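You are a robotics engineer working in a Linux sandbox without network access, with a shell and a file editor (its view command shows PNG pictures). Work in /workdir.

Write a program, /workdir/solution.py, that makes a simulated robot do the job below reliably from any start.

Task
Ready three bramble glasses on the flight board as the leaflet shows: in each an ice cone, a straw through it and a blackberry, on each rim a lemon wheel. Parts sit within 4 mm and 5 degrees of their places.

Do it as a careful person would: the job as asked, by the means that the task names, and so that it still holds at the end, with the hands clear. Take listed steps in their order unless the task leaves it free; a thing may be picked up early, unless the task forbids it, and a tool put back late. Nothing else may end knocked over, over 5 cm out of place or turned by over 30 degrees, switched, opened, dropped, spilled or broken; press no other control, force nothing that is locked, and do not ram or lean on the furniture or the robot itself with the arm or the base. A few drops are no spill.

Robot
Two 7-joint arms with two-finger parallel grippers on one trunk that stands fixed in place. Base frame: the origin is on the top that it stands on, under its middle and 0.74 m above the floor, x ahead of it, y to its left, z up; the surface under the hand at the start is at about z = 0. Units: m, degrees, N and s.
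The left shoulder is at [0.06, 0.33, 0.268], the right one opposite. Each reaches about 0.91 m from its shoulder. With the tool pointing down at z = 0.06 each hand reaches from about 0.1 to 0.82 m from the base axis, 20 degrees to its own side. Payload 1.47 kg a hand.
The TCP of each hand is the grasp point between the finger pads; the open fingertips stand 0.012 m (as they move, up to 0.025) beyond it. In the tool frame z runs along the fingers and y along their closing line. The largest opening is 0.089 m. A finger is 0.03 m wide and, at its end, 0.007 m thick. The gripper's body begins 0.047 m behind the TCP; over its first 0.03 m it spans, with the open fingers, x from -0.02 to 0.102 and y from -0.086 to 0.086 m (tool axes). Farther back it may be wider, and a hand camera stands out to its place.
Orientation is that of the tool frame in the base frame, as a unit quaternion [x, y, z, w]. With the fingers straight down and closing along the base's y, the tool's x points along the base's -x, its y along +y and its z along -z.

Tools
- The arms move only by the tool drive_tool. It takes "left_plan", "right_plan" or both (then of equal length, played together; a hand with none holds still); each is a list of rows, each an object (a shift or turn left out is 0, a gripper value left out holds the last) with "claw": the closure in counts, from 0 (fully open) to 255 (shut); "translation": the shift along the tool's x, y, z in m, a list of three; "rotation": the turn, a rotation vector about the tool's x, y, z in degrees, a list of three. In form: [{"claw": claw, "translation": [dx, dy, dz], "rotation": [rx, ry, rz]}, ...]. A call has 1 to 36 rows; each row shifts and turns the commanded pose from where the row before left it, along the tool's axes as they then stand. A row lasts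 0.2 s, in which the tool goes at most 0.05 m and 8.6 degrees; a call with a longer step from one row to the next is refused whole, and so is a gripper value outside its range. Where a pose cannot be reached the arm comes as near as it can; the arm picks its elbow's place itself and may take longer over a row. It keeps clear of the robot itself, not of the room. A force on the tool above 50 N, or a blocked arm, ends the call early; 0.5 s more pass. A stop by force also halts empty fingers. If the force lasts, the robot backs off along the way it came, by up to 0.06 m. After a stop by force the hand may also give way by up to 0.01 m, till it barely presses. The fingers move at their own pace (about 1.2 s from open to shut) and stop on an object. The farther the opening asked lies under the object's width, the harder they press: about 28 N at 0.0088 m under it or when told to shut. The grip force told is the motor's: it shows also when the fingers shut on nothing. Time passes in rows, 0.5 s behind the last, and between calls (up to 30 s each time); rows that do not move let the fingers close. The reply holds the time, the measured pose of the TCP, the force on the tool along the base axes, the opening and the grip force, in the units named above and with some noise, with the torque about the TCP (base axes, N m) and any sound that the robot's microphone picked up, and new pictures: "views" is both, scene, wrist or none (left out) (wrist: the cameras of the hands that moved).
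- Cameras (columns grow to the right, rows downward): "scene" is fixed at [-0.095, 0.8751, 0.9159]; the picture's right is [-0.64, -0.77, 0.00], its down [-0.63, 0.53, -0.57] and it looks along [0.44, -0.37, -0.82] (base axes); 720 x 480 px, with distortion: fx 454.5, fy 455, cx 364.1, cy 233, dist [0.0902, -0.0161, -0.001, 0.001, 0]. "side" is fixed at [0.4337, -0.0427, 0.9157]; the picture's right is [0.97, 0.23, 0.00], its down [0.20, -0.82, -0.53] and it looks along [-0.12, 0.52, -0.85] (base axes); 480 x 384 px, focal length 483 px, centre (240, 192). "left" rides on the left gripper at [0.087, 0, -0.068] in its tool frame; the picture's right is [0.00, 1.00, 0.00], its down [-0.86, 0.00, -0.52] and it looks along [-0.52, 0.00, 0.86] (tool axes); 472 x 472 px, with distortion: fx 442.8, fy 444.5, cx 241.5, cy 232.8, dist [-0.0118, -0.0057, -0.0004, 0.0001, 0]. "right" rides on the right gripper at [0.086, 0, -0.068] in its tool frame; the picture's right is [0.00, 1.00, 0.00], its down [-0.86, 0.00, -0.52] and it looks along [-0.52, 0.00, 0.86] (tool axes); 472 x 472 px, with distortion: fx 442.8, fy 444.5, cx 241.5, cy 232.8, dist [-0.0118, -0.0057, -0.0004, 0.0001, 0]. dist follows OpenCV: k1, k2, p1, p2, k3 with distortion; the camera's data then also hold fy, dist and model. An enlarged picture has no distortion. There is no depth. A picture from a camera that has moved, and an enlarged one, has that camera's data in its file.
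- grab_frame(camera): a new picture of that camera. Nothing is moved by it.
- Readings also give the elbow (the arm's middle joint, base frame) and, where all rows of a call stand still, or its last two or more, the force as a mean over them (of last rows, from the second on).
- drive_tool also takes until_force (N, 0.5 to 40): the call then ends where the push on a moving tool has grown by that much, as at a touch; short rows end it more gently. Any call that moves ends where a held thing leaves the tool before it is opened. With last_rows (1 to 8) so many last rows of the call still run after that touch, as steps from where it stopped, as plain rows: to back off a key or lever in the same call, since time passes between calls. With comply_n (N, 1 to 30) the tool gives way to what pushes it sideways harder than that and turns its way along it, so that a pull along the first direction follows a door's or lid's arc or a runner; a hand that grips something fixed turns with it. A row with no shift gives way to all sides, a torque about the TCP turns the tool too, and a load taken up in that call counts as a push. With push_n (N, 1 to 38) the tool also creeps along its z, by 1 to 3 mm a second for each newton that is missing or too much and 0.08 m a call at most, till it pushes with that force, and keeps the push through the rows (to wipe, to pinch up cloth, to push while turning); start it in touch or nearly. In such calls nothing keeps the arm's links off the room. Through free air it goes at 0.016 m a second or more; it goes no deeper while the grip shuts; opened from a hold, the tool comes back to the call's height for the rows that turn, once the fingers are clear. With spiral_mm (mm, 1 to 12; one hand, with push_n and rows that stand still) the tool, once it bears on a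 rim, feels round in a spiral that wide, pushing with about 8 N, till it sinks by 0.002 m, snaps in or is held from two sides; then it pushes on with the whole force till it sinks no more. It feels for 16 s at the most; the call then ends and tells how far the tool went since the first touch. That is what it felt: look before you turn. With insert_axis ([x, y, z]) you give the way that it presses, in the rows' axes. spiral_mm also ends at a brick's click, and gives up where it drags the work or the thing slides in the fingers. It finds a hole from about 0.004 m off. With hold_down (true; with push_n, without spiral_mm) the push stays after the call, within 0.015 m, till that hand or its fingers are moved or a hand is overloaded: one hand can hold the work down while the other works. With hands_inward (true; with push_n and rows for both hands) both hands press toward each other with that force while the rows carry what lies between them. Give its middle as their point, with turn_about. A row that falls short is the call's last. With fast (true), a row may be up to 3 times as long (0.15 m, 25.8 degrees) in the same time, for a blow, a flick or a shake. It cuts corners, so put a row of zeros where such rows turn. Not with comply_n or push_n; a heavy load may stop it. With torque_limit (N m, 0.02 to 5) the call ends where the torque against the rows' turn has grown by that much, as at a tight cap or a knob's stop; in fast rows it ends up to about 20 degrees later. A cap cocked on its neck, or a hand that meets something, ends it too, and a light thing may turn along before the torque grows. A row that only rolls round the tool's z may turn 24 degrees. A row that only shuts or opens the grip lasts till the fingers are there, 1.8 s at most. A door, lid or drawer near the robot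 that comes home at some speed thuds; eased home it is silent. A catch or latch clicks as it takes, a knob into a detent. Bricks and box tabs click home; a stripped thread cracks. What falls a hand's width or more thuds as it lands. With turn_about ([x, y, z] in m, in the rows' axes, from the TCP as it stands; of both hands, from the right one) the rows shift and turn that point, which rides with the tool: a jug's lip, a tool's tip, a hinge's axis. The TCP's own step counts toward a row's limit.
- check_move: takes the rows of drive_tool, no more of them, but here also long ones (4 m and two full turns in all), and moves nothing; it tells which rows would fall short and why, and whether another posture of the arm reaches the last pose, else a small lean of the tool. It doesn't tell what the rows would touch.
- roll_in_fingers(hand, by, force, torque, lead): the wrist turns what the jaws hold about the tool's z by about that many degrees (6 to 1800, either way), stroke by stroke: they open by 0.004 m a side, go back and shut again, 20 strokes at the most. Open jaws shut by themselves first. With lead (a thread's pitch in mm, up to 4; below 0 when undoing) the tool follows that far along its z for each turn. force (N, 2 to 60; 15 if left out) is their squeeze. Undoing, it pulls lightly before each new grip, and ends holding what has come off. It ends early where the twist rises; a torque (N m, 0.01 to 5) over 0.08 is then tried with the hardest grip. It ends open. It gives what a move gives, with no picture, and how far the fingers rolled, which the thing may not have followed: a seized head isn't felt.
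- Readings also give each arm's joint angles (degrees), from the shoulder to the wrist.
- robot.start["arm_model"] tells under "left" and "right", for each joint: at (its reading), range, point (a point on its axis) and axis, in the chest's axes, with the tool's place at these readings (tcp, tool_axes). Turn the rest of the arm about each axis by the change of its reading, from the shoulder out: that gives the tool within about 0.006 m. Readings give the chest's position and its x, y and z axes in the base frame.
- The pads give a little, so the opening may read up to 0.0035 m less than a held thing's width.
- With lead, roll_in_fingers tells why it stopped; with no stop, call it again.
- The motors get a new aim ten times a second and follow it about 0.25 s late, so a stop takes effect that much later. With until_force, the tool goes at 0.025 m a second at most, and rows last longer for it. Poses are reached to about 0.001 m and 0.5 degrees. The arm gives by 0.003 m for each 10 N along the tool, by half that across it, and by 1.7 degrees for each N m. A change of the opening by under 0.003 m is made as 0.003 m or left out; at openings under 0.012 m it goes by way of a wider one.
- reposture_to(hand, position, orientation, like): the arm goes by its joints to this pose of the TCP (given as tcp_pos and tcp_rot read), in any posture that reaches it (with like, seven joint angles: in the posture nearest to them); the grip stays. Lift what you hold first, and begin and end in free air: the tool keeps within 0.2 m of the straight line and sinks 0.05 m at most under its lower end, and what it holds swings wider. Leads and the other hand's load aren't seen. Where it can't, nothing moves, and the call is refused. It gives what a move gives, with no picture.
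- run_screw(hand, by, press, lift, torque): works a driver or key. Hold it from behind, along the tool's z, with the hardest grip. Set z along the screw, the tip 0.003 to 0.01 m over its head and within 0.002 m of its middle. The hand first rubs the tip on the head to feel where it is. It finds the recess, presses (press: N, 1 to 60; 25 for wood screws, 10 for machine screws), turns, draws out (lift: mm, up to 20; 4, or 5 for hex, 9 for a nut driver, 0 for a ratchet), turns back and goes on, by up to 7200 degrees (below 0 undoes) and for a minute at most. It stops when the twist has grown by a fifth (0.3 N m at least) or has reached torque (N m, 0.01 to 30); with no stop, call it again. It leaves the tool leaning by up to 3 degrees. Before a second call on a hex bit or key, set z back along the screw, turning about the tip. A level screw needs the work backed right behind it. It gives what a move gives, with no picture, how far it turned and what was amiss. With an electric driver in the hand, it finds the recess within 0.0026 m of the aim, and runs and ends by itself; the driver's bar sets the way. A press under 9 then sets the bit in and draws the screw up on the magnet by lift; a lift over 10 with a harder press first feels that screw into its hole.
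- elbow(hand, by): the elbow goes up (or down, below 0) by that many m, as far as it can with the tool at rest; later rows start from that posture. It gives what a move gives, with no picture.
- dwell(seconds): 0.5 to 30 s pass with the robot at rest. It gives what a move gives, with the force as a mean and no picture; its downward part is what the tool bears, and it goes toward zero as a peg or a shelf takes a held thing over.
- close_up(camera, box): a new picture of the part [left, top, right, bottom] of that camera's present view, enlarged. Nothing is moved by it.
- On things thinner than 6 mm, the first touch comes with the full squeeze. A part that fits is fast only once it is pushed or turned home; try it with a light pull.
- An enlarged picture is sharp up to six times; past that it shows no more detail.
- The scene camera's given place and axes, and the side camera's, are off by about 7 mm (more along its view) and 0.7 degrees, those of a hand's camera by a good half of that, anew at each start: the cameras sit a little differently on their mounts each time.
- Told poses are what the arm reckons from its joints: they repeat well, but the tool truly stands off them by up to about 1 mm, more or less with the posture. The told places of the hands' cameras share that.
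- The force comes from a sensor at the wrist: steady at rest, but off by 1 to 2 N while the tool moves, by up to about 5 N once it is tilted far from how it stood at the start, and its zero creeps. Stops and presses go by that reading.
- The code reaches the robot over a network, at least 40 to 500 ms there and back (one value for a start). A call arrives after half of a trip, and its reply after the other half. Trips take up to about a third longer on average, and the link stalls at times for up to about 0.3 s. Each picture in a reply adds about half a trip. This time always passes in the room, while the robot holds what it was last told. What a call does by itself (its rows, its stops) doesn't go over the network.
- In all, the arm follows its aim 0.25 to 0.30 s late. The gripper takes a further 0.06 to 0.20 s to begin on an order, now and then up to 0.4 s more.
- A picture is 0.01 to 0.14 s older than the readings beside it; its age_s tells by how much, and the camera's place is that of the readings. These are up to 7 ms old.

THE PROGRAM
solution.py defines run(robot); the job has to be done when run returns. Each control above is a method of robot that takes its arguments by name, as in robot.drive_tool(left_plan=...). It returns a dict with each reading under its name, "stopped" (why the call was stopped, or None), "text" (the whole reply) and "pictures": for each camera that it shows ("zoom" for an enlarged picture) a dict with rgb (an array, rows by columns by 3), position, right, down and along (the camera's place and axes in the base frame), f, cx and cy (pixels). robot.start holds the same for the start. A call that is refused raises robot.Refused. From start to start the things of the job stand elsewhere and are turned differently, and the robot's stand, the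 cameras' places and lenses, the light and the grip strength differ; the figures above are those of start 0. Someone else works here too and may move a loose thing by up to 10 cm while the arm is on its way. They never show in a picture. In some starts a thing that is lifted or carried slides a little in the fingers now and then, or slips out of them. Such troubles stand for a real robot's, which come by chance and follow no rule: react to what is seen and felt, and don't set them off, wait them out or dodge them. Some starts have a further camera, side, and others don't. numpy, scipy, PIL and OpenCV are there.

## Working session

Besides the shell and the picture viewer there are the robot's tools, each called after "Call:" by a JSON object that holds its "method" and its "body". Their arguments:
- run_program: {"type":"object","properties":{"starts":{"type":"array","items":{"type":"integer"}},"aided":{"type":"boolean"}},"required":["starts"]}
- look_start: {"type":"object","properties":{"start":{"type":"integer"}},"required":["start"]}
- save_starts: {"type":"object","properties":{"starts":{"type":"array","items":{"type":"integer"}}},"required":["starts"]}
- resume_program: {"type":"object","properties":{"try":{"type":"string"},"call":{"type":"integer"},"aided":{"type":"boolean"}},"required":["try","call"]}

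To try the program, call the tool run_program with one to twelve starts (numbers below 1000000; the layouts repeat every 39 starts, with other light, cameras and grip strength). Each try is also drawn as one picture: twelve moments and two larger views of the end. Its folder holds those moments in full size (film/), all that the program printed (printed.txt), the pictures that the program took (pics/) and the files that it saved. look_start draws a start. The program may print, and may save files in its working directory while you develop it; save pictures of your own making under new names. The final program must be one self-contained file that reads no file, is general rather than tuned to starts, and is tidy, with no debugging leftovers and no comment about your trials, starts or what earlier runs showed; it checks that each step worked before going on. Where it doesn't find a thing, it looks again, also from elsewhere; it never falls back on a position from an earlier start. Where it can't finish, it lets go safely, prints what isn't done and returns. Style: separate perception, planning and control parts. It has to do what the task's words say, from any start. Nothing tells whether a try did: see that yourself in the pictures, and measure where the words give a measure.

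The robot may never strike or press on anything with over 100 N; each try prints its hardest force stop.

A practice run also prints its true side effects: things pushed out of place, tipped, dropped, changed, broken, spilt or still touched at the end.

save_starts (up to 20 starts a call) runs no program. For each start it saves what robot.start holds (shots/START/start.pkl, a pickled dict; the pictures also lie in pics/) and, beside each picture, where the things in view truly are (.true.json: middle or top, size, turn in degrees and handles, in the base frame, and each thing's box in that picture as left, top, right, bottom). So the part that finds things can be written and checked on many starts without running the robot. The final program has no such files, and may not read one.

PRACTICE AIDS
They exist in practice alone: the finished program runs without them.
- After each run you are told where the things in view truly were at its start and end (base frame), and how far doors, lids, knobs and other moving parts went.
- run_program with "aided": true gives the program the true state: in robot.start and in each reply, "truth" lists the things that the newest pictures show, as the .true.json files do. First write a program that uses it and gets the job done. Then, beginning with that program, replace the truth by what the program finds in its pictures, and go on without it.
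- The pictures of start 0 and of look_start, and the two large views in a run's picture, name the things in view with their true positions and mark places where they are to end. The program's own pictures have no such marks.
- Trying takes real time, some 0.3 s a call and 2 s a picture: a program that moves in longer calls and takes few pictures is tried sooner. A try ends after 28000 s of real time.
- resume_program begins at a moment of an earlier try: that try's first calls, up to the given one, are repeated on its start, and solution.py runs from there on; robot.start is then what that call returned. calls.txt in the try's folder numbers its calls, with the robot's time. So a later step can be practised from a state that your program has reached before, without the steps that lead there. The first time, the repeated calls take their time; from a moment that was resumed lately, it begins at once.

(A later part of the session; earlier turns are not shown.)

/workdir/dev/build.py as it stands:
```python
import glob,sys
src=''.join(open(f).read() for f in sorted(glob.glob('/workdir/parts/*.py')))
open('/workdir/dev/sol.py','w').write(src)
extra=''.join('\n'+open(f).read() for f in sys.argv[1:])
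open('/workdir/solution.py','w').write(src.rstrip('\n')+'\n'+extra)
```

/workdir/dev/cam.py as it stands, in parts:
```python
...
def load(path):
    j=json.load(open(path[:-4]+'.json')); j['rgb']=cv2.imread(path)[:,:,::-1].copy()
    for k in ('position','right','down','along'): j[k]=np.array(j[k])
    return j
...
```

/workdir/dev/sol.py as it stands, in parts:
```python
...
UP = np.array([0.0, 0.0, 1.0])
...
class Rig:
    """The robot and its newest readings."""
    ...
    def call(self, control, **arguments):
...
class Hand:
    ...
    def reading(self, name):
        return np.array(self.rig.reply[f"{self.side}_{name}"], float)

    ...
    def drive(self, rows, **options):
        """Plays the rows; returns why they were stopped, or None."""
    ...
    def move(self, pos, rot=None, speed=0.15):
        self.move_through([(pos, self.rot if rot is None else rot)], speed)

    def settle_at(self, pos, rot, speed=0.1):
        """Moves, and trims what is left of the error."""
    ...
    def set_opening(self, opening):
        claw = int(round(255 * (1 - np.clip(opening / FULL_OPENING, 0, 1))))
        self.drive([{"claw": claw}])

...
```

Call:
{"method": "run_program", "body": {"starts": [35,2,4,7], "aided": true}}

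```text
start 35: the program ran to its end; ended at 496 s after 496 calls; force stops 0; side effects: none; picture: runs/016_start35/film.png
truly, at the start (base frame, m): flight board middle [0.215, 0.204, 0.009], turned -91.0 degrees; serving glass middle [0.06, 0.441, 0.048], turned 162.0 degrees; ice cone middle [0.237, -0.058, 0.054], turned -93.0 degrees; purple straw middle [0.252, -0.194, 0.088], turned -105.0 degrees; garnish blackberry middle [0.41, 0.136, 0.013], turned -10.0 degrees; lemon wheel middle [0.363, 0.294, 0.032], turned 20.0 degrees; serving glass middle [0.382, 0.401, 0.048], turned -103.0 degrees; ice cone middle [0.327, -0.062, 0.054], turned -23.0 degrees; purple straw middle [0.295, -0.206, 0.088], turned -105.0 degrees; garnish blackberry middle [0.41, 0.09, 0.013], turned -1.0 degrees; lemon wheel middle [0.379, 0.252, 0.032], turned 20.0 degrees; serving glass middle [0.378, 0.574, 0.048], turned 130.0 degrees; ice cone middle [0.416, -0.066, 0.054], turned 47.0 degrees; purple straw middle [0.339, -0.218, 0.088], turned -105.0 degrees; garnish blackberry middle [0.41, 0.044, 0.013], turned 8.0 degrees; lemon wheel middle [0.394, 0.21, 0.032], turned 20.0 degrees
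truly, at the end (base frame, m): flight board middle [0.215, 0.204, 0.009], turned -91.0 degrees; serving glass middle [0.215, 0.203, 0.059], turned 0.0 degrees; ice cone middle [0.215, 0.202, 0.076], turned -29.0 degrees; purple straw middle [0.242, 0.328, 0.1], turned -59.0 degrees; garnish blackberry middle [0.194, 0.219, 0.083], turned 55.0 degrees; lemon wheel middle [0.363, 0.294, 0.032], turned 20.0 degrees; serving glass middle [0.206, 0.308, 0.066], turned -17.0 degrees; ice cone middle [0.215, 0.095, 0.076], turned -1.0 degrees; purple straw middle [0.214, 0.201, 0.106], turned -75.0 degrees; garnish blackberry middle [0.189, 0.103, 0.082], turned -111.0 degrees; lemon wheel middle [0.236, 0.171, 0.105], turned -57.0 degrees; serving glass middle [0.214, 0.094, 0.059], turned 148.0 degrees; ice cone middle [0.416, -0.066, 0.054], turned 47.0 degrees; purple straw middle [0.216, 0.095, 0.106], turned -106.0 degrees; garnish blackberry middle [0.41, 0.044, 0.013], turned 8.0 degrees; lemon wheel middle [0.236, 0.062, 0.105], turned -56.0 degrees

start 2: the program ran to its end; ended at 640 s after 588 calls; force stops 0; side effects: fl straw0 broken; fl berry1 broken; picture: runs/016_start2/film.png
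truly, at the start (base frame, m): flight board middle [0.338, 0.025, 0.009], turned -88.0 degrees; serving glass middle [0.36, 0.261, 0.048], turned -167.0 degrees; ice cone middle [0.23, -0.215, 0.054], turned -92.0 degrees; purple straw middle [0.289, -0.354, 0.088], turned -100.0 degrees; garnish blackberry middle [0.463, -0.021, 0.013], turned -12.0 degrees; lemon wheel middle [0.446, 0.151, 0.032], turned 15.0 degrees; serving glass middle [0.55, 0.354, 0.048], turned -52.0 degrees; ice cone middle [0.32, -0.217, 0.054], turned -22.0 degrees; purple straw middle [0.334, -0.362, 0.088], turned -100.0 degrees; garnish blackberry middle [0.462, -0.067, 0.013], turned -3.0 degrees; lemon wheel middle [0.458, 0.108, 0.032], turned 15.0 degrees; serving glass middle [0.285, 0.387, 0.048], turned 8.0 degrees; ice cone middle [0.41, -0.22, 0.054], turned 48.0 degrees; purple straw middle [0.378, -0.369, 0.088], turned -100.0 degrees; garnish blackberry middle [0.46, -0.113, 0.013], turned 6.0 degrees; lemon wheel middle [0.469, 0.064, 0.032], turned 15.0 degrees
truly, at the end (base frame, m): flight board middle [0.338, 0.025, 0.009], turned -88.0 degrees; serving glass middle [0.334, 0.135, 0.059], turned 168.0 degrees; ice cone middle [0.347, -0.087, 0.076], turned -88.0 degrees; purple straw middle [0.338, 0.134, 0.106], turned 19.0 degrees; garnish blackberry middle [0.311, 0.149, 0.068], turned 68.0 degrees; lemon wheel middle [0.357, 0.104, 0.105], turned -54.0 degrees; serving glass middle [0.343, -0.085, 0.059], turned -102.0 degrees; ice cone middle [0.337, 0.134, 0.076], turned 18.0 degrees; purple straw middle [0.34, 0.026, 0.106], turned -27.0 degrees; garnish blackberry middle [0.462, -0.067, 0.013], turned -3.0 degrees; lemon wheel middle [0.367, -0.116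, 0.105], turned -53.0 degrees; serving glass middle [0.339, 0.025, 0.059], turned -43.0 degrees; ice cone middle [0.34, 0.025, 0.076], turned 32.0 degrees; purple straw middle [0.346, -0.086, 0.106], turned -89.0 degrees; garnish blackberry middle [0.318, -0.077, 0.066], turned -112.0 degrees; lemon wheel middle [0.362, -0.006, 0.105], turned -53.0 degrees

start 4: the program ran to its end; ended at 558 s after 547 calls; force stops 0; side effects: fl straw0 broken; fl wheel1 broken; fl wheel2 broken; picture: runs/016_start4/film.png
truly, at the start (base frame, m): flight board middle [0.169, 0.519, 0.009], turned -162.0 degrees; serving glass middle [0.188, 0.879, 0.048], turned -179.0 degrees; ice cone middle [0.226, 0.24, 0.054], turned -93.0 degrees; purple straw middle [0.141, 0.104, 0.088], turned -106.0 degrees; garnish blackberry middle [0.401, 0.458, 0.013], turned -5.0 degrees; lemon wheel middle [0.408, 0.645, 0.032], turned 2.0 degrees; serving glass middle [0.338, 0.745, 0.048], turned -42.0 degrees; ice cone middle [0.316, 0.235, 0.054], turned -23.0 degrees; purple straw middle [0.184, 0.091, 0.088], turned -106.0 degrees; garnish blackberry middle [0.406, 0.412, 0.013], turned 4.0 degrees; lemon wheel middle [0.41, 0.6, 0.032], turned 2.0 degrees; serving glass middle [0.392, 0.874, 0.048], turned 80.0 degrees; ice cone middle [0.406, 0.231, 0.054], turned 47.0 degrees; purple straw middle [0.227, 0.078, 0.088], turned -106.0 degrees; garnish blackberry middle [0.41, 0.366, 0.013], turned 13.0 degrees; lemon wheel middle [0.412, 0.555, 0.032], turned 2.0 degrees
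truly, at the end (base frame, m): flight board middle [0.169, 0.519, 0.009], turned -162.0 degrees; serving glass middle [0.169, 0.519, 0.059], turned -103.0 degrees; ice cone middle [0.064, 0.486, 0.08], turned 19.0 degrees; purple straw middle [0.1, 0.589, 0.013], turned 22.0 degrees; garnish blackberry middle [0.17, 0.493, 0.07], turned 179.0 degrees; lemon wheel middle [0.297, 0.583, 0.105], turned -127.0 degrees; serving glass middle [0.067, 0.482, 0.064], turned 66.0 degrees; ice cone middle [0.17, 0.522, 0.076], turned 18.0 degrees; purple straw middle [0.169, 0.522, 0.106], turned -36.0 degrees; garnish blackberry middle [0.426, 0.433, 0.014], turned -105.0 degrees; lemon wheel middle [0.192, 0.55, 0.105], turned 52.0 degrees; serving glass middle [0.273, 0.553, 0.059], turned 139.0 degrees; ice cone middle [0.273, 0.553, 0.076], turned 93.0 degrees; purple straw middle [0.275, 0.553, 0.106], turned -27.0 degrees; garnish blackberry middle [0.41, 0.366, 0.013], turned 13.0 degrees; lemon wheel middle [0.091, 0.513, 0.11], turned -128.0 degrees

start 7: the program ran to its end; ended at 555 s after 515 calls; force stops 0; side effects: fl straw0 broken; fl wheel0 broken; fl wheel2 broken; picture: runs/016_start7/film.png
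truly, at the start (base frame, m): flight board middle [0.121, 0.592, 0.009], turned 103.0 degrees; serving glass middle [0.097, 0.833, 0.048], turned -92.0 degrees; ice cone middle [0.198, 0.331, 0.054], turned -92.0 degrees; purple straw middle [0.255, 0.178, 0.088], turned -86.0 degrees; garnish blackberry middle [0.324, 0.622, 0.013], turned -1.0 degrees; lemon wheel middle [0.421, 0.762, 0.032], turned 2.0 degrees; serving glass middle [0.329, 0.727, 0.048], turned 76.0 degrees; ice cone middle [0.288, 0.327, 0.054], turned -22.0 degrees; purple straw middle [0.3, 0.181, 0.088], turned -86.0 degrees; garnish blackberry middle [0.331, 0.577, 0.013], turned 8.0 degrees; lemon wheel middle [0.422, 0.717, 0.032], turned 2.0 degrees; serving glass middle [0.374, 0.857, 0.048], turned -124.0 degrees; ice cone middle [0.378, 0.324, 0.054], turned 48.0 degrees; purple straw middle [0.345, 0.184, 0.088], turned -86.0 degrees; garnish blackberry middle [0.338, 0.531, 0.013], turned 17.0 degrees; lemon wheel middle [0.424, 0.672, 0.032], turned 2.0 degrees
truly, at the end (base frame, m): flight board middle [0.121, 0.593, 0.009], turned 103.0 degrees; serving glass middle [0.122, 0.593, 0.059], turned -152.0 degrees; ice cone middle [0.12, 0.594, 0.076], turned -32.0 degrees; purple straw middle [0.141, 0.5, 0.09], turned 47.0 degrees; garnish blackberry middle [0.147, 0.585, 0.079], turned 76.0 degrees; lemon wheel middle [0.069, 0.727, 0.105], turned -43.0 degrees; serving glass middle [0.147, 0.473, 0.066], turned 155.0 degrees; ice cone middle [0.094, 0.701, 0.076], turned 58.0 degrees; purple straw middle [0.122, 0.594, 0.106], turned -17.0 degrees; garnish blackberry middle [0.123, 0.692, 0.069], turned 70.0 degrees; lemon wheel middle [0.094, 0.62, 0.105], turned -42.0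 degrees; serving glass middle [0.097, 0.7, 0.059], turned -122.0 degrees; ice cone middle [0.378, 0.324, 0.054], turned 48.0 degrees; purple straw middle [0.095, 0.701, 0.106], turned -3.0 degrees; garnish blackberry middle [0.338, 0.531, 0.013], turned 17.0 degrees; lemon wheel middle [0.119, 0.512, 0.103], turned -44.0 degrees
```

```bash
cd /workdir; for f in runs/016_start*/log.txt; do echo $f; grep -v "^glass lean\|^ice cone lean" $f | cut -c1-230 | sed 's/  */ /g'; done
```

```text
runs/016_start2/log.txt
found [3, 3, 3, 3, 3]
 posture off 7.0 [ 4. -3. 48. 121. 3. 61. -112.] [ 10. -2. 41. 121. 2. 62. -111.]
 posture off 21.2 [ 52. -2. 0. 121. -0. 61. -0.] [ 31. -2. 21. 121. 1. 62. -1.]
 posture off 7.2 [ 4. -3. 48. 121. 3. 61. 108.] [ 11. -3. 41. 121. 2. 61. 108.]
straw lean -15 grip 0.004 19.9 touch True -1.0 [-0.4 0.8 -0.1] err [-1. 0. 0.] 0 False call 277
straw lean -30 grip 0.0056 3.9 touch True -0.6 [-0.8 1.4 -0.9] err [0. 1. 0.] 0 False call 312
straw lean -30 grip 0.0056 3.5 touch True -1.1 [-0.8 0.2 -0.3] err [0. 1. 0.] 0 False call 347
lemon wheel lean 0 grip 0.0053 17.2 touch True 0.6 [-1.5 1.3 0.8] err [-0.5 0.9 0. ] 3 0 call 382
lemon wheel lean 0 grip 0.0053 16.4 touch True 0.4 [-1. 0.8 0.8] err [-0.5 0.9 0. ] 3 1 call 416
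 posture off 13.6 [ 30. 3. -1. 127. 0. 50. 44.] [ 16. 3. 13. 127. -1. 50. 44.]
lemon wheel lean 0 grip 0.0053 17.4 touch True -0.1 [-1.6 0.8 1.1] err [0.5 0.9 0. ] 3 1 call 452
blackberry lean -15 grip 0.0195 4.4 touch True 3.2 [-1.3 0.4 0.9] err [ 1.2 1. -17. ] 32 5 call 486
 !! 505 552.1 drive_tool stopped in row 3 (left hand): the held thing left the tool; the commanded pose is now the measured one [] [ 0.462 -0.0617 0.0702]
 LOST blackberry the left hand was stopped: stopped in row 3 (left hand): the held thing left the tool; the commanded pose is now the measured one rise 0.038 call 505
 [([0.311, 0.149, 0.068], 68.0, 32), ([0.462, -0.067, 0.013], -3.0, 0), ([0.46, -0.113, 0.013], 6.0, 0)] was [ 0.462 -0.067 0.013]
 blackberry lifted not seen
 blackberry arrived not seen
 blackberry poised not seen
blackberry lean -15 grip 0.0175 0.0 touch True 2.7 [-0.8 0.8 0.3] err [ -3.8 112. -17. ] 32 5 call 542
blackberry lean 15 grip 0.0191 4.1 touch True 1.7 [-0.4 0.1 -0.2] err [ -0.8 -4. -19. ] 22 4 call 578
 posture off 13.1 [ 3. -1. 36. 121. 37. 60. -100.] [ 16. -1. 23. 122. 36. 60. -100.]
runs/016_start35/log.txt
found [3, 3, 3, 3, 3]
 REFUSED 0 call 59 [ -6. -43. -12. 153. 55. 26. -72.] [ 13. -51. -15. 166. 118. -33. -87.] [0.4707 0.4207 0.3682] [0.3255 0.4852 0.221 ] tilt [61. 67. 47.] minz 0.221 dev 0.064 open 0.0813
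 REFUSED 1 call 60 [ 4. -47. -14. 160. 87. -4. -80.] [ 13. -51. -15. 166. 118. -33. -87.] [0.4408 0.4757 0.3362] [0.3255 0.4852 0.221 ] tilt [67. 59. 47.] minz 0.221 dev 0.015 open 0.0813
 glass arrived SHIFT [-18.5 0.2 -2.5] tilt 23 dyaw 0 open 0.0813 28.0 call 65
 glass poised SHIFT [ 0.2 0.9 -0.2] tilt 23 dyaw 0 open 0.0813 27.2 call 69
FAILED ice cone Setback('no way there') call 153
 REFUSED 0 call 174 [ 51. -8. 14. 127. 2. 61. 106.] [-13. -75. 33. 158. 32. 94. 104.] [ 0.2372 -0.0569 0.216 ] [0.215 0.204 0.228] tilt [0. 1. 0.] minz 0.216 dev 0.058 open 0.0289
straw lean 0 grip 0.0054 4.4 touch True -1.8 [-0.4 0.6 0.4] err [25.1 14. -6. ] 33 False call 260
straw lean 0 grip 0.0061 5.0 touch True -1.0 [-0.2 0.3 0.7] err [ 0. -1. 0.] 0 False call 296
straw lean 0 grip 0.0054 5.1 touch True -0.2 [0. 0.1 0.5] err [2. 0. 0.] 0 False call 332
FAILED lemon wheel Setback('no way there') call 333
lemon wheel lean 0 grip 0.0048 22.1 touch True 1.7 [-1.2 0.9 0.3] err [-0.8 0.1 0. ] 3 0 call 369
lemon wheel lean 0 grip 0.0048 22.4 touch True 0.4 [-1.5 2.1 1.3] err [0.2 0.1 0. ] 3 1 call 403
FAILED blackberry Setback('no way there') call 404
 REFUSED 0 call 426 [ 66. -21. -18. 142. 48. 1. -82.] [ 94. -38. -28. 143. 99. -41. -95.] [ 0.4504 -0.0145 0.3515] [0.4133 0.0884 0.3569] tilt [58. 69. 59.] minz 0.351 dev 0.049 open 0.0197
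blackberry lean 0 grip 0.0197 4.3 touch True 5.4 [-0.2 0.5 1.5] err [ 2.5 1.7 -2. ] 38 -6 call 444
blackberry lean 0 grip 0.0201 3.9 touch False -0.2 [-0.2 0.1 0.4] err [-1.5 -5.3 -3. ] 40 8 call 482
runs/016_start4/log.txt
found [3, 3, 3, 3, 3]
 REFUSED 0 call 54 [-34. -7. -19. 125. 41. 21. -54.] [-28. -27. -27. 139. 97. -25. -74.] [0.4183 0.7821 0.333 ] [0.1719 0.7937 0.351 ] tilt [47. 65. 60.] minz 0.333 dev 0.063 open 0.0803
 REFUSED 1 call 55 [-29. -17. -24. 132. 66. -3. -62.] [-28. -27. -27. 139. 97. -25. -74.] [0.3139 0.8215 0.3921] [0.1719 0.7937 0.351 ] tilt [64. 65. 60.] minz 0.351 dev 0.017 open 0.0803
 glass arrived SHIFT [-11.6 1.4 -1.3] tilt 15 dyaw 0 open 0.0803 28.1 call 60
 glass poised SHIFT [-0.4 -0.3 -0. ] tilt 14 dyaw 0 open 0.0803 28.6 call 64
 ice cone poised SHIFT [-1.6 1. 0.7] tilt 3 dyaw 0 open 0.0295 28.2 call 168
 ice cone poised SHIFT [-0.3 -0.5 4.3] tilt 0 dyaw 0 open 0.0266 27.9 call 236
 straw arrived SHIFT [-1. -0.8 1.5] tilt 0 dyaw 0 open 0.0032 25.7 call 268
straw lean 0 grip 0.0036 26.1 touch True 105.2 [0.1 0.1 0. ] err None None None call 280
straw lean 0 grip 0.0061 5.2 touch True -1.1 [-0.1 0.1 -0.2] err [0. 0. 0.] 0 False call 317
straw lean 0 grip 0.0058 5.2 touch True -0.5 [ 0.2 0.3 -0.4] err [1. 0. 0.] 0 False call 352
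 lemon wheel arrived SHIFT [-1.6 0.5 5. ] tilt 0 dyaw 0.1 open 0.004 20.9 call 376
lemon wheel lean -15 grip 0.0043 21.4 touch True 12.5 [ 0.5 1. -0.4] err [-0.2 -0.4 5. ] 9 0 call 388
lemon wheel lean -15 grip 0.0043 22.4 touch True 0.5 [-0.1 0.2 0.6] err [-1.2 -0.4 0. ] 3 0 call 423
lemon wheel lean 15 grip 0.005 22.6 touch True 0.8 [0.9 0.8 0.5] err [-0.2 -1.4 0. ] 3 1 call 458
FAILED blackberry Setback('no way there') call 459
 REFUSED 0 call 481 [ -1. -26. -16. 145. 48. 1. 72.] [ 17. -42. -31. 144. 96. -43. 80.] [0.5201 0.5282 0.3617] [0.3529 0.6423 0.3669] tilt [60. 71. 61.] minz 0.362 dev 0.055 open 0.0194
blackberry lean 0 grip 0.0194 4.7 touch False 0.1 [ 0.1 0. -0.3] err [ 5.9 0.5 -15. ] 26 10 call 499
 !! 520 534.3 drive_tool stopped in row 6 (left hand): the held thing left the tool; the commanded pose is now the measured one [] [0.4062 0.4067 0.1141]
 LOST blackberry the left hand was stopped: stopped in row 6 (left hand): the held thing left the tool; the commanded pose is now the measured one rise 0.081 call 520
 [([0.17, 0.493, 0.07], 179.0, 26), ([0.426, 0.433, 0.014], -105.0, 135), ([0.41, 0.366, 0.013], 13.0, 0)] was [0.406 0.412 0.013]
 FALLEN blackberry {'name': 'garnish blackberry', 'centre': [0.426, 0.433, 0.014], 'size': [0.022, 0.019, 0.018], 'yaw': -105.0, 'tilt': 135, 'foot_top_z': [0.0, 0.028]} call 532
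runs/016_start7/log.txt
found [3, 3, 3, 3, 3]
 REFUSED 0 call 56 [-26. -15. -19. 129. 47. 13. -51.] [ -3. -34. -31. 140. 97. -32. -65.] [0.4431 0.7406 0.3962] [0.292 0.7297 0.3651] tilt [58. 70. 61.] minz 0.365 dev 0.053 open 0.0799
 REFUSED 1 call 57 [-14. -25. -26. 135. 69. -10. -56.] [ -3. -34. -31. 140. 97. -32. -65.] [0.3781 0.7539 0.4282] [0.292 0.7297 0.3651] tilt [70. 68. 61.] minz 0.365 dev 0.014 open 0.0799
 glass arrived SHIFT [-20.1 -1.1 -5.2] tilt 28 dyaw 0 open 0.0799 26.8 call 62
 glass poised SHIFT [-0.9 -0.5 1. ] tilt 28 dyaw 0 open 0.0799 27.1 call 66
FAILED ice cone Setback('no way there') call 145
 ice cone arrived SHIFT [-1. -1. -1.4] tilt 0 dyaw 0 open 0.0292 28.7 call 204
 ice cone poised SHIFT [0.2 1. 1.6] tilt 0 dyaw 0 open 0.0292 28.0 call 208
straw lean 0 grip 0.0043 26.0 touch True 3.5 [ 0. -0.3 1.3] err [ -5.7 14.2 -16. ] 51 False call 252
straw lean 0 grip 0.0057 5.0 touch True -1.0 [-0.6 -0.3 0.4] err [1. 0. 0.] 0 False call 288
straw lean 0 grip 0.0057 5.2 touch True -0.9 [-0.3 0.1 0.6] err [1. 0. 0.] 0 False call 326
 posture off 7.0 [-43. 1. -6. 136. 48. 30. -87.] [-36. 1. -13. 136. 48. 30. -87.]
lemon wheel lean -30 grip 0.0051 22.8 touch True 8.5 [-0.3 -0.7 1.8] err [ 2.4 0.4 -2. ] 16 -1 call 360
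lemon wheel lean -15 grip 0.0043 22.0 touch True 0.6 [-0.5 -0.1 1.2] err [1.1 0.2 0. ] 3 1 call 395
lemon wheel lean -30 grip 0.0043 21.6 touch True 1.1 [-0.5 -0.7 1.8] err [1.1 0.2 0. ] 3 0 call 431
FAILED blackberry Setback('no way there') call 432
blackberry lean 0 grip 0.02 5.5 touch False -0.2 [0. 0.1 0.2] err [-1. -0.8 -6. ] 34 2 call 469
blackberry lean 0 grip 0.02 4.4 touch False 0.4 [-0.5 0.2 0.2] err [ -0. -0.8 -16. ] 31 -4 call 503
```

```bash
cd /workdir && python - <<'EOF'
import pickle,numpy as np
for d in ('runs/016_start2','runs/016_start35','runs/016_start4','runs/016_start7'):
  R=pickle.load(open(d+'/rec.pkl','rb'))
  print(d,[(r['n'],r['tag'][:2]+r['tag'].split()[-1][:2],r['opening']) for r in R if ('gripped' in r['tag'] or 'lifted' in r['tag']) and r['tag'][:2] in('st','le','bl')])
EOF
sed -n 250,262p runs/016_start2/calls.txt | tr '\n' ';'; echo; sed -n 288,296p runs/016_start2/calls.txt | tr '\n' ';'; echo;  sed -n 498,506p runs/016_start2/calls.txt | tr '\n' ';'
python -c "
import cv2,numpy as np,glob
fs=sorted(glob.glob('runs/016_start2/pics/*_left.png')); fs=[f for f in fs if 495<=int(f.split('/')[-1][:3])<=526]; print(fs)
ims=[cv2.resize(cv2.imread(f),(354,354)) for f in fs[:8]]; ims+=[ims[0]*0]*(8-len(ims))
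cv2.imwrite('dev/v.jpg',np.vstack([np.hstack(ims[:4]),np.hstack(ims[4:])]))"
```

```text
runs/016_start2 [(259, 'stgr', 0.004), (261, 'stli', 0.004), (294, 'stgr', 0.0056), (296, 'stli', 0.0056), (329, 'stgr', 0.0056), (331, 'stli', 0.0056), (365, 'legr', 0.0053), (367, 'leli', 0.005), (399, 'legr', 0.0053), (401, 'leli', 0.0053), (434, 'legr', 0.0053), (436, 'leli', 0.0053), (468, 'blgr', 0.0195), (470, 'blli', 0.0195), (504, 'blgr', 0.0188), (524, 'blgr', 0.0175), (526, 'blli', 0.0175), (560, 'blgr', 0.0191), (562, 'blli', 0.0191)]
runs/016_start35 [(241, 'stgr', 0.0054), (243, 'stli', 0.0054), (278, 'stgr', 0.0061), (280, 'stli', 0.0061), (314, 'stgr', 0.0054), (316, 'stli', 0.0054), (352, 'legr', 0.0048), (354, 'leli', 0.0048), (386, 'legr', 0.0048), (388, 'leli', 0.0044), (423, 'blgr', 0.0197), (425, 'blli', 0.0197), (464, 'blgr', 0.0201), (466, 'blli', 0.0201)]
runs/016_start4 [(262, 'stgr', 0.0036), (264, 'stli', 0.0032), (298, 'stgr', 0.0061), (300, 'stli', 0.0058), (335, 'stgr', 0.0058), (337, 'stli', 0.0058), (370, 'legr', 0.0043), (372, 'leli', 0.004), (405, 'legr', 0.0043), (407, 'leli', 0.004), (441, 'legr', 0.005), (443, 'leli', 0.004), (478, 'blgr', 0.0194), (480, 'blli', 0.0194), (519, 'blgr', 0.0202)]
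runs/016_start7 [(234, 'stgr', 0.0043), (236, 'stli', 0.0027), (269, 'stgr', 0.0057), (271, 'stli', 0.0057), (306, 'stgr', 0.0057), (308, 'stli', 0.0057), (343, 'legr', 0.0051), (345, 'leli', 0.0041), (378, 'legr', 0.0043), (380, 'leli', 0.0041), (413, 'legr', 0.0043), (415, 'leli', 0.0035), (452, 'blgr', 0.02), (454, 'blli', 0.02), (486, 'blgr', 0.02), (488, 'blli', 0.02)]
250 276.6 s drive_tool;251 277.5 s drive_tool;252 278.5 s drive_tool;253 278.6 s grab_frame;254 279.7 s drive_tool;255 280.6 s drive_tool;256 281.5 s drive_tool;257 284.4 s drive_tool;258 286.2 s drive_tool;259 286.3 s grab_frame;260 288.3 s drive_tool;261 288.4 s grab_frame;262 290.9 s reposture_to;
288 320.4 s grab_frame;289 321.4 s drive_tool;290 322.2 s drive_tool;291 323.2 s drive_tool;292 326.3 s drive_tool;293 327.8 s drive_tool;294 327.9 s grab_frame;295 330.0 s drive_tool;296 330.2 s grab_frame;
498 543.9 s grab_frame;499 544.9 s drive_tool;500 546.0 s drive_tool;501 546.8 s drive_tool;502 549.3 s drive_tool;503 550.6 s drive_tool;504 550.8 s grab_frame;505 552.1 s drive_tool;506 553.7 s dwell;['runs/016_start2/pics/496_left.png', 'runs/016_start2/pics/505_left.png', 'runs/016_start2/pics/509_left.png', 'runs/016_start2/pics/513_left.png', 'runs/016_start2/pics/515_left.png', 'runs/016_start2/pics/519_left.png', 'runs/016_start2/pics/523_left.png']
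```

View /workdir/dev/v.jpg

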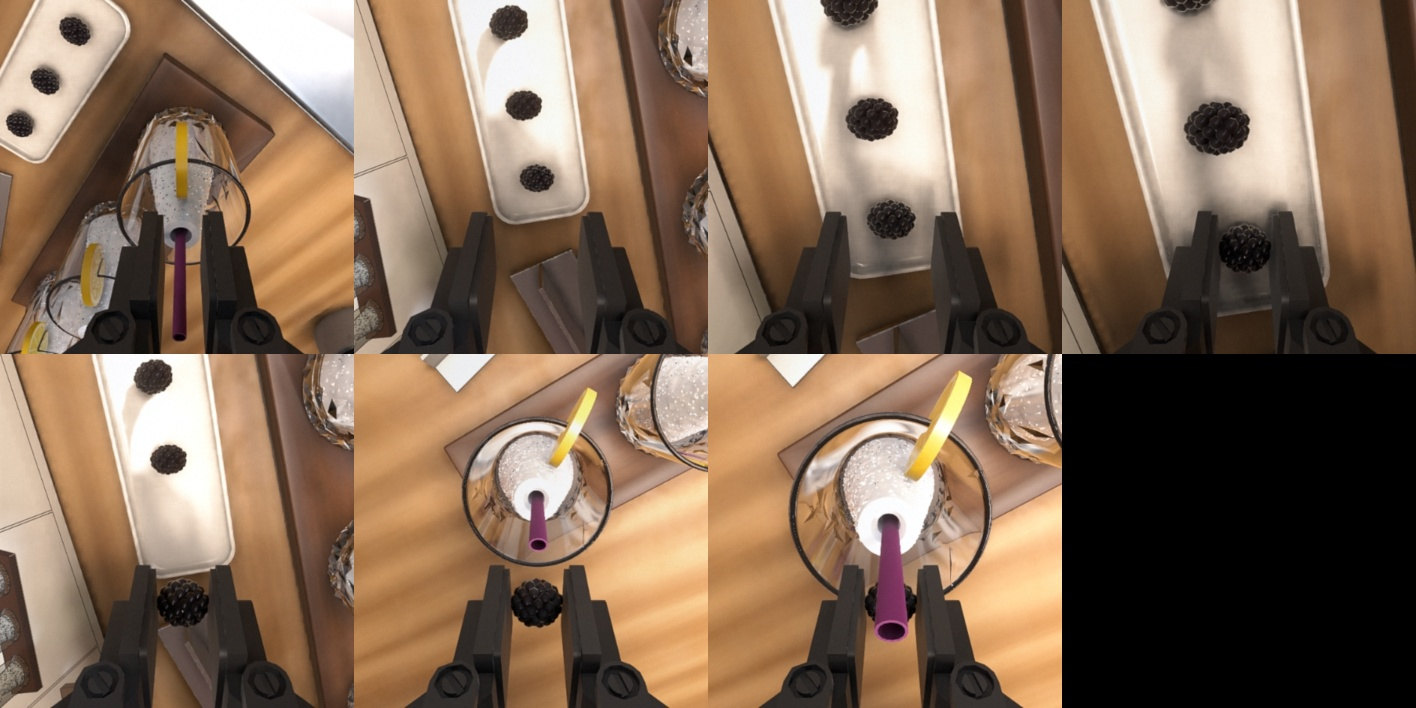

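```bash
cd /workdir && cat > dev/exp4.py <<'EOF'
def run(robot):
    rig=Rig(robot); h=Hand(rig,'left'); f=open('log.txt','w')
    def say(*a): print(*a,file=f,flush=True)
    def seq(*ws):
        out=[]
        for w in ws:
            t=rig.reply['clock']
            if w=='d': rig.call('dwell',seconds=1)
            elif w=='m': h.move(h.pos+UP*0.0001)
            elif isinstance(w,tuple): h.drive([{'claw':int(round(255*(1-x/88.8)))} for x in w])
            else: h.set_opening(w/1000)
            out.append('%s>%.1f/%.0fN/%.1fs'%(w,h.opening*1000,h.reading('finger_force'),rig.reply['clock']-t))
        say(' '.join(out))
    seq(12,8.5,5.2,'d','m'); 
    seq(26,5.6,'d'); seq(26,5.2,'d'); seq(26,4.9,'d'); seq(26,4.9,'d'); seq(26,4.5,'d'); seq(26,4.2); seq(26,3.8); seq(26,3.1); seq(26,2); seq(26,4.9); seq(26,4.9,4.9,5.2,5.6)
    seq(14,4.9); seq(14,4.9); seq(9,4.9);seq(26,6.3); seq(26,6.6); seq(26,0,4.9); seq(26,(20,15,10,7,4.9))
EOF
python dev/build.py dev/exp4.py; sed -n 361,366p runs/016_start2/calls.txt
```

```text
361 404.9 s drive_tool
362 405.8 s drive_tool
363 408.3 s drive_tool
364 409.7 s drive_tool
365 409.8 s grab_frame
366 411.8 s drive_tool
```

Call:
{"method": "resume_program", "body": {"try": "runs/016_start2", "call": 257}}

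```text
start 2: the program ran to its end; ended at 353 s after 50 calls; force stops 0; side effects: fl straw0 broken; fl straw0 is still touched; picture: runs/017_start2/film.png
truly, at the start (base frame, m): flight board middle [0.338, 0.025, 0.009], turned -88.0 degrees; serving glass middle [0.36, 0.261, 0.048], turned -167.0 degrees; ice cone middle [0.23, -0.215, 0.054], turned -92.0 degrees; purple straw middle [0.289, -0.354, 0.088], turned -100.0 degrees; garnish blackberry middle [0.463, -0.021, 0.013], turned -12.0 degrees; lemon wheel middle [0.446, 0.151, 0.032], turned 15.0 degrees; serving glass middle [0.55, 0.354, 0.048], turned -52.0 degrees; ice cone middle [0.32, -0.217, 0.054], turned -22.0 degrees; purple straw middle [0.334, -0.362, 0.088], turned -100.0 degrees; garnish blackberry middle [0.462, -0.067, 0.013], turned -3.0 degrees; lemon wheel middle [0.458, 0.108, 0.032], turned 15.0 degrees; serving glass middle [0.285, 0.387, 0.048], turned 8.0 degrees; ice cone middle [0.41, -0.22, 0.054], turned 48.0 degrees; purple straw middle [0.378, -0.369, 0.088], turned -100.0 degrees; garnish blackberry middle [0.46, -0.113, 0.013], turned 6.0 degrees; lemon wheel middle [0.469, 0.064, 0.032], turned 15.0 degrees
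truly, at the end (base frame, m): flight board middle [0.338, 0.025, 0.009], turned -88.0 degrees; serving glass middle [0.334, 0.136, 0.059], turned 168.0 degrees; ice cone middle [0.344, -0.084, 0.076], turned -88.0 degrees; purple straw middle [0.291, -0.357, 0.088], turned -100.0 degrees; garnish blackberry middle [0.463, -0.021, 0.013], turned -12.0 degrees; lemon wheel middle [0.446, 0.151, 0.032], turned 15.0 degrees; serving glass middle [0.343, -0.085, 0.059], turned -102.0 degrees; ice cone middle [0.335, 0.136, 0.076], turned 17.0 degrees; purple straw middle [0.334, -0.362, 0.088], turned -100.0 degrees; garnish blackberry middle [0.462, -0.067, 0.013], turned -3.0 degrees; lemon wheel middle [0.458, 0.108, 0.032], turned 15.0 degrees; serving glass middle [0.339, 0.025, 0.059], turned -43.0 degrees; ice cone middle [0.34, 0.025, 0.076], turned 32.0 degrees; purple straw middle [0.378, -0.369, 0.088], turned -100.0 degrees; garnish blackberry middle [0.46, -0.113, 0.013], turned 6.0 degrees; lemon wheel middle [0.469, 0.064, 0.032], turned 15.0 degrees
```

```bash
cd /workdir && cat runs/017_start2/log.txt
```

```text
12>11.9/0N/1.0s 8.5>7.6/0N/1.5s 5.2>5.9/0N/1.4s d>5.9/1N/1.6s m>5.9/0N/0.9s
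26>26.1/0N/1.3s 5.6>5.9/0N/1.3s d>5.9/0N/1.6s
26>26.1/0N/1.3s 5.2>5.9/0N/1.3s d>5.9/0N/1.6s
26>26.1/0N/1.3s 4.9>5.6/4N/1.3s d>5.6/4N/1.7s
26>26.1/0N/1.2s 4.9>5.6/4N/1.3s d>5.6/4N/1.7s
26>26.1/0N/1.3s 4.5>5.6/4N/1.3s d>5.6/4N/1.6s
26>26.1/0N/1.5s 4.2>5.6/4N/1.5s
26>26.1/0N/1.5s 3.8>4.3/20N/1.3s
26>26.1/0N/1.4s 3.1>4.0/20N/1.7s
26>26.1/0N/1.3s 2>4.0/20N/2.1s
26>26.1/0N/1.2s 4.9>4.0/3N/1.3s
26>26.1/0N/1.3s 4.9>4.0/3N/1.3s 4.9>4.0/3N/0.9s 5.2>4.0/3N/0.9s 5.6>4.0/3N/0.8s
14>13.9/0N/1.1s 4.9>4.0/3N/1.3s
14>13.9/0N/1.3s 4.9>4.0/3N/1.0s
9>9.9/0N/1.5s 4.9>5.6/0N/1.4s
26>26.4/0N/1.3s 6.3>7.3/0N/1.3s
26>26.4/0N/1.2s 6.6>6.3/0N/1.3s
26>26.4/0N/1.7s 0>4.0/20N/1.5s 4.9>4.0/3N/1.4s
26>26.1/0N/1.3s (20, 15, 10, 7, 4.9)>4.0/3N/2.5s
```

```bash
cd /workdir && python - <<'EOF'
s=open('dev/exp4.py').read()
s=s[:s.index("    seq(12,8.5")]
open('dev/exp4h.py','w').write(s)
EOF
(cat dev/exp4h.py; echo "    seq(5.2,'d'); seq(24,5.2); seq(24,4.5); seq(24,12,4.5); seq(24,9,5.2); seq(24,9,4.5); seq(24,14,5.2); seq(24,5.9); seq(24,6.3); seq(24,12,5.2); seq(30,5.2); seq(18,5.2); seq(24,5.2,5.2,5.6,4.5,6.3)") > dev/exp4.py;  python dev/build.py dev/exp4.py
```

```text
(no output)
```

Call:
{"method": "resume_program", "body": {"try": "runs/016_start2", "call": 363}}

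```text
start 2: the program ran to its end; ended at 453 s after 35 calls; force stops 0; side effects: fl straw0 broken; picture: runs/018_start2/film.png
truly, at the start (base frame, m): flight board middle [0.338, 0.025, 0.009], turned -88.0 degrees; serving glass middle [0.36, 0.261, 0.048], turned -167.0 degrees; ice cone middle [0.23, -0.215, 0.054], turned -92.0 degrees; purple straw middle [0.289, -0.354, 0.088], turned -100.0 degrees; garnish blackberry middle [0.463, -0.021, 0.013], turned -12.0 degrees; lemon wheel middle [0.446, 0.151, 0.032], turned 15.0 degrees; serving glass middle [0.55, 0.354, 0.048], turned -52.0 degrees; ice cone middle [0.32, -0.217, 0.054], turned -22.0 degrees; purple straw middle [0.334, -0.362, 0.088], turned -100.0 degrees; garnish blackberry middle [0.462, -0.067, 0.013], turned -3.0 degrees; lemon wheel middle [0.458, 0.108, 0.032], turned 15.0 degrees; serving glass middle [0.285, 0.387, 0.048], turned 8.0 degrees; ice cone middle [0.41, -0.22, 0.054], turned 48.0 degrees; purple straw middle [0.378, -0.369, 0.088], turned -100.0 degrees; garnish blackberry middle [0.46, -0.113, 0.013], turned 6.0 degrees; lemon wheel middle [0.469, 0.064, 0.032], turned 15.0 degrees
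truly, at the end (base frame, m): flight board middle [0.338, 0.025, 0.009], turned -88.0 degrees; serving glass middle [0.334, 0.136, 0.059], turned 168.0 degrees; ice cone middle [0.344, -0.084, 0.076], turned -88.0 degrees; purple straw middle [0.334, 0.136, 0.106], turned 17.0 degrees; garnish blackberry middle [0.463, -0.021, 0.013], turned -12.0 degrees; lemon wheel middle [0.446, 0.152, 0.032], turned 15.0 degrees; serving glass middle [0.343, -0.085, 0.059], turned -102.0 degrees; ice cone middle [0.335, 0.136, 0.076], turned 17.0 degrees; purple straw middle [0.34, 0.026, 0.106], turned -27.0 degrees; garnish blackberry middle [0.462, -0.067, 0.013], turned -3.0 degrees; lemon wheel middle [0.458, 0.108, 0.032], turned 15.0 degrees; serving glass middle [0.339, 0.025, 0.059], turned -43.0 degrees; ice cone middle [0.34, 0.026, 0.076], turned 32.0 degrees; purple straw middle [0.344, -0.083, 0.106], turned -89.0 degrees; garnish blackberry middle [0.46, -0.113, 0.013], turned 6.0 degrees; lemon wheel middle [0.469, 0.064, 0.032], turned 15.0 degrees
```

```bash
cd /workdir && cat runs/018_start2/log.txt; (cat dev/exp4h.py; echo "    seq(4.9,'d'); seq(26,4.9)") > dev/exp4.py;  python dev/build.py dev/exp4.py
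```

```text
5.2>5.3/17N/1.4s d>5.0/17N/1.6s
24>24.1/0N/1.3s 5.2>5.9/0N/1.3s
24>24.1/0N/1.3s 4.5>5.0/4N/1.2s
24>24.1/0N/1.3s 12>11.9/0N/1.3s 4.5>5.0/4N/1.3s
24>24.1/0N/1.3s 9>9.9/0N/1.3s 5.2>5.6/0N/1.3s
24>24.4/0N/1.3s 9>8.9/0N/1.3s 4.5>4.0/21N/1.7s
24>24.1/0N/1.3s 14>13.9/0N/1.2s 5.2>5.9/0N/1.1s
24>24.1/0N/1.5s 5.9>5.9/0N/1.3s
24>24.1/0N/1.3s 6.3>5.9/0N/1.3s
24>24.1/0N/1.3s 12>11.9/0N/1.3s 5.2>5.9/0N/1.0s
30>30.0/0N/1.7s 5.2>5.6/0N/1.5s
18>18.2/0N/1.3s 5.2>5.6/0N/1.2s
24>23.8/0N/1.3s 5.2>5.6/0N/1.3s 5.2>5.6/0N/0.9s 5.6>5.6/0N/0.9s 4.5>5.6/0N/0.8s 6.3>5.6/0N/0.9s
```

Call:
{"method": "resume_program", "body": {"try": "runs/016_start2", "call": 257}}

```text
start 2: the program ran to its end; ended at 290 s after 4 calls; force stops 0; side effects: fl straw0 broken; fl straw0 is still touched; picture: runs/019_start2/film.png
truly, at the start (base frame, m): flight board middle [0.338, 0.025, 0.009], turned -88.0 degrees; serving glass middle [0.36, 0.261, 0.048], turned -167.0 degrees; ice cone middle [0.23, -0.215, 0.054], turned -92.0 degrees; purple straw middle [0.289, -0.354, 0.088], turned -100.0 degrees; garnish blackberry middle [0.463, -0.021, 0.013], turned -12.0 degrees; lemon wheel middle [0.446, 0.151, 0.032], turned 15.0 degrees; serving glass middle [0.55, 0.354, 0.048], turned -52.0 degrees; ice cone middle [0.32, -0.217, 0.054], turned -22.0 degrees; purple straw middle [0.334, -0.362, 0.088], turned -100.0 degrees; garnish blackberry middle [0.462, -0.067, 0.013], turned -3.0 degrees; lemon wheel middle [0.458, 0.108, 0.032], turned 15.0 degrees; serving glass middle [0.285, 0.387, 0.048], turned 8.0 degrees; ice cone middle [0.41, -0.22, 0.054], turned 48.0 degrees; purple straw middle [0.378, -0.369, 0.088], turned -100.0 degrees; garnish blackberry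 middle [0.46, -0.113, 0.013], turned 6.0 degrees; lemon wheel middle [0.469, 0.064, 0.032], turned 15.0 degrees
truly, at the end (base frame, m): flight board middle [0.338, 0.025, 0.009], turned -88.0 degrees; serving glass middle [0.334, 0.136, 0.059], turned 168.0 degrees; ice cone middle [0.344, -0.084, 0.076], turned -88.0 degrees; purple straw middle [0.289, -0.354, 0.088], turned -100.0 degrees; garnish blackberry middle [0.463, -0.021, 0.013], turned -12.0 degrees; lemon wheel middle [0.446, 0.151, 0.032], turned 15.0 degrees; serving glass middle [0.343, -0.085, 0.059], turned -102.0 degrees; ice cone middle [0.335, 0.136, 0.076], turned 17.0 degrees; purple straw middle [0.334, -0.362, 0.088], turned -100.0 degrees; garnish blackberry middle [0.462, -0.067, 0.013], turned -3.0 degrees; lemon wheel middle [0.458, 0.108, 0.032], turned 15.0 degrees; serving glass middle [0.339, 0.025, 0.059], turned -43.0 degrees; ice cone middle [0.34, 0.025, 0.076], turned 32.0 degrees; purple straw middle [0.378, -0.369, 0.088], turned -100.0 degrees; garnish blackberry middle [0.46, -0.113, 0.013], turned 6.0 degrees; lemon wheel middle [0.469, 0.064, 0.032], turned 15.0 degrees
```

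```bash
cd /workdir && cat runs/019_start2/log.txt
```

```text
4.9>4.0/20N/1.6s d>4.0/20N/1.7s
26>26.1/0N/1.3s 4.9>4.0/3N/1.2s
```

```bash
cd /workdir && cat >> dev/exp4h.py <<'EOF'
    def trial(tag,*ws):
        say(tag,end=' ') if False else f.write(tag+' '); seq(*ws); return h.reading('finger_force')>10
EOF
(cat dev/exp4h.py; cat <<'EOF'
    p0,R=h.pos,h.rot; row=np.array([.012,-.0435,0])
    for dz in (8,6,5,4,3,2,1,0):
        h.settle_at(p0+UP*dz/1000,R)
        if trial('dz%d'%dz,24,5.2): break
        h.set_opening(.024)
    h.set_opening(.024); h.move(p0+UP*.04); h.move(p0+row+UP*.04); h.settle_at(p0+row,R)
    for w in ((12,5.2),(12,5.2),(12,4.5),(14,5.2),(16,5.2),(18,5.2),(20,5.2),(22,5.2),(24,5.2)):
        if trial('deep',*w): break
    h.set_opening(.024); h.move(h.pos+UP*.04); h.move(p0+2*row+UP*.04); h.settle_at(p0+2*row+UP*.006,R)
    for w in ((24,5.2),(12,5.2),(12,4.5),(14,5.2),(16,5.2),(18,5.2),(20,5.2),(22,5.2),(26,5.2),(28,5.2),(24,5.6),(24,4.9),(24,4.5),(24,4.2),(24,3.8),(24,3.5),(24,3),(24,2)):
        if trial('shallow',*w): break
EOF
) > dev/exp4.py;  python dev/build.py dev/exp4.py
```

```text
(no output)
```

Call:
{"method": "resume_program", "body": {"try": "runs/016_start2", "call": 363}}

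```text
start 2: the program ran to its end; ended at 432 s after 21 calls; force stops 0; side effects: fl straw0 broken; fl wheel2 is still touched; picture: runs/020_start2/film.png
truly, at the start (base frame, m): flight board middle [0.338, 0.025, 0.009], turned -88.0 degrees; serving glass middle [0.36, 0.261, 0.048], turned -167.0 degrees; ice cone middle [0.23, -0.215, 0.054], turned -92.0 degrees; purple straw middle [0.289, -0.354, 0.088], turned -100.0 degrees; garnish blackberry middle [0.463, -0.021, 0.013], turned -12.0 degrees; lemon wheel middle [0.446, 0.151, 0.032], turned 15.0 degrees; serving glass middle [0.55, 0.354, 0.048], turned -52.0 degrees; ice cone middle [0.32, -0.217, 0.054], turned -22.0 degrees; purple straw middle [0.334, -0.362, 0.088], turned -100.0 degrees; garnish blackberry middle [0.462, -0.067, 0.013], turned -3.0 degrees; lemon wheel middle [0.458, 0.108, 0.032], turned 15.0 degrees; serving glass middle [0.285, 0.387, 0.048], turned 8.0 degrees; ice cone middle [0.41, -0.22, 0.054], turned 48.0 degrees; purple straw middle [0.378, -0.369, 0.088], turned -100.0 degrees; garnish blackberry middle [0.46, -0.113, 0.013], turned 6.0 degrees; lemon wheel middle [0.469, 0.064, 0.032], turned 15.0 degrees
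truly, at the end (base frame, m): flight board middle [0.338, 0.025, 0.009], turned -88.0 degrees; serving glass middle [0.334, 0.136, 0.059], turned 168.0 degrees; ice cone middle [0.344, -0.084, 0.076], turned -88.0 degrees; purple straw middle [0.334, 0.136, 0.106], turned 17.0 degrees; garnish blackberry middle [0.463, -0.021, 0.013], turned -12.0 degrees; lemon wheel middle [0.446, 0.151, 0.032], turned 15.0 degrees; serving glass middle [0.343, -0.085, 0.059], turned -102.0 degrees; ice cone middle [0.335, 0.136, 0.076], turned 17.0 degrees; purple straw middle [0.34, 0.026, 0.106], turned -27.0 degrees; garnish blackberry middle [0.462, -0.067, 0.013], turned -3.0 degrees; lemon wheel middle [0.458, 0.107, 0.032], turned 15.0 degrees; serving glass middle [0.339, 0.025, 0.059], turned -43.0 degrees; ice cone middle [0.34, 0.026, 0.076], turned 32.0 degrees; purple straw middle [0.344, -0.083, 0.106], turned -89.0 degrees; garnish blackberry middle [0.46, -0.113, 0.013], turned 6.0 degrees; lemon wheel middle [0.47, 0.063, 0.032], turned 15.0 degrees
```

```bash
cd /workdir && cat runs/020_start2/log.txt
```

```text
dz8 24>24.1/0N/0.9s 5.2>5.3/17N/1.3s
deep 12>11.9/0N/1.3s 5.2>5.6/17N/1.1s
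shallow 24>24.1/0N/0.9s 5.2>5.3/17N/1.3s
```

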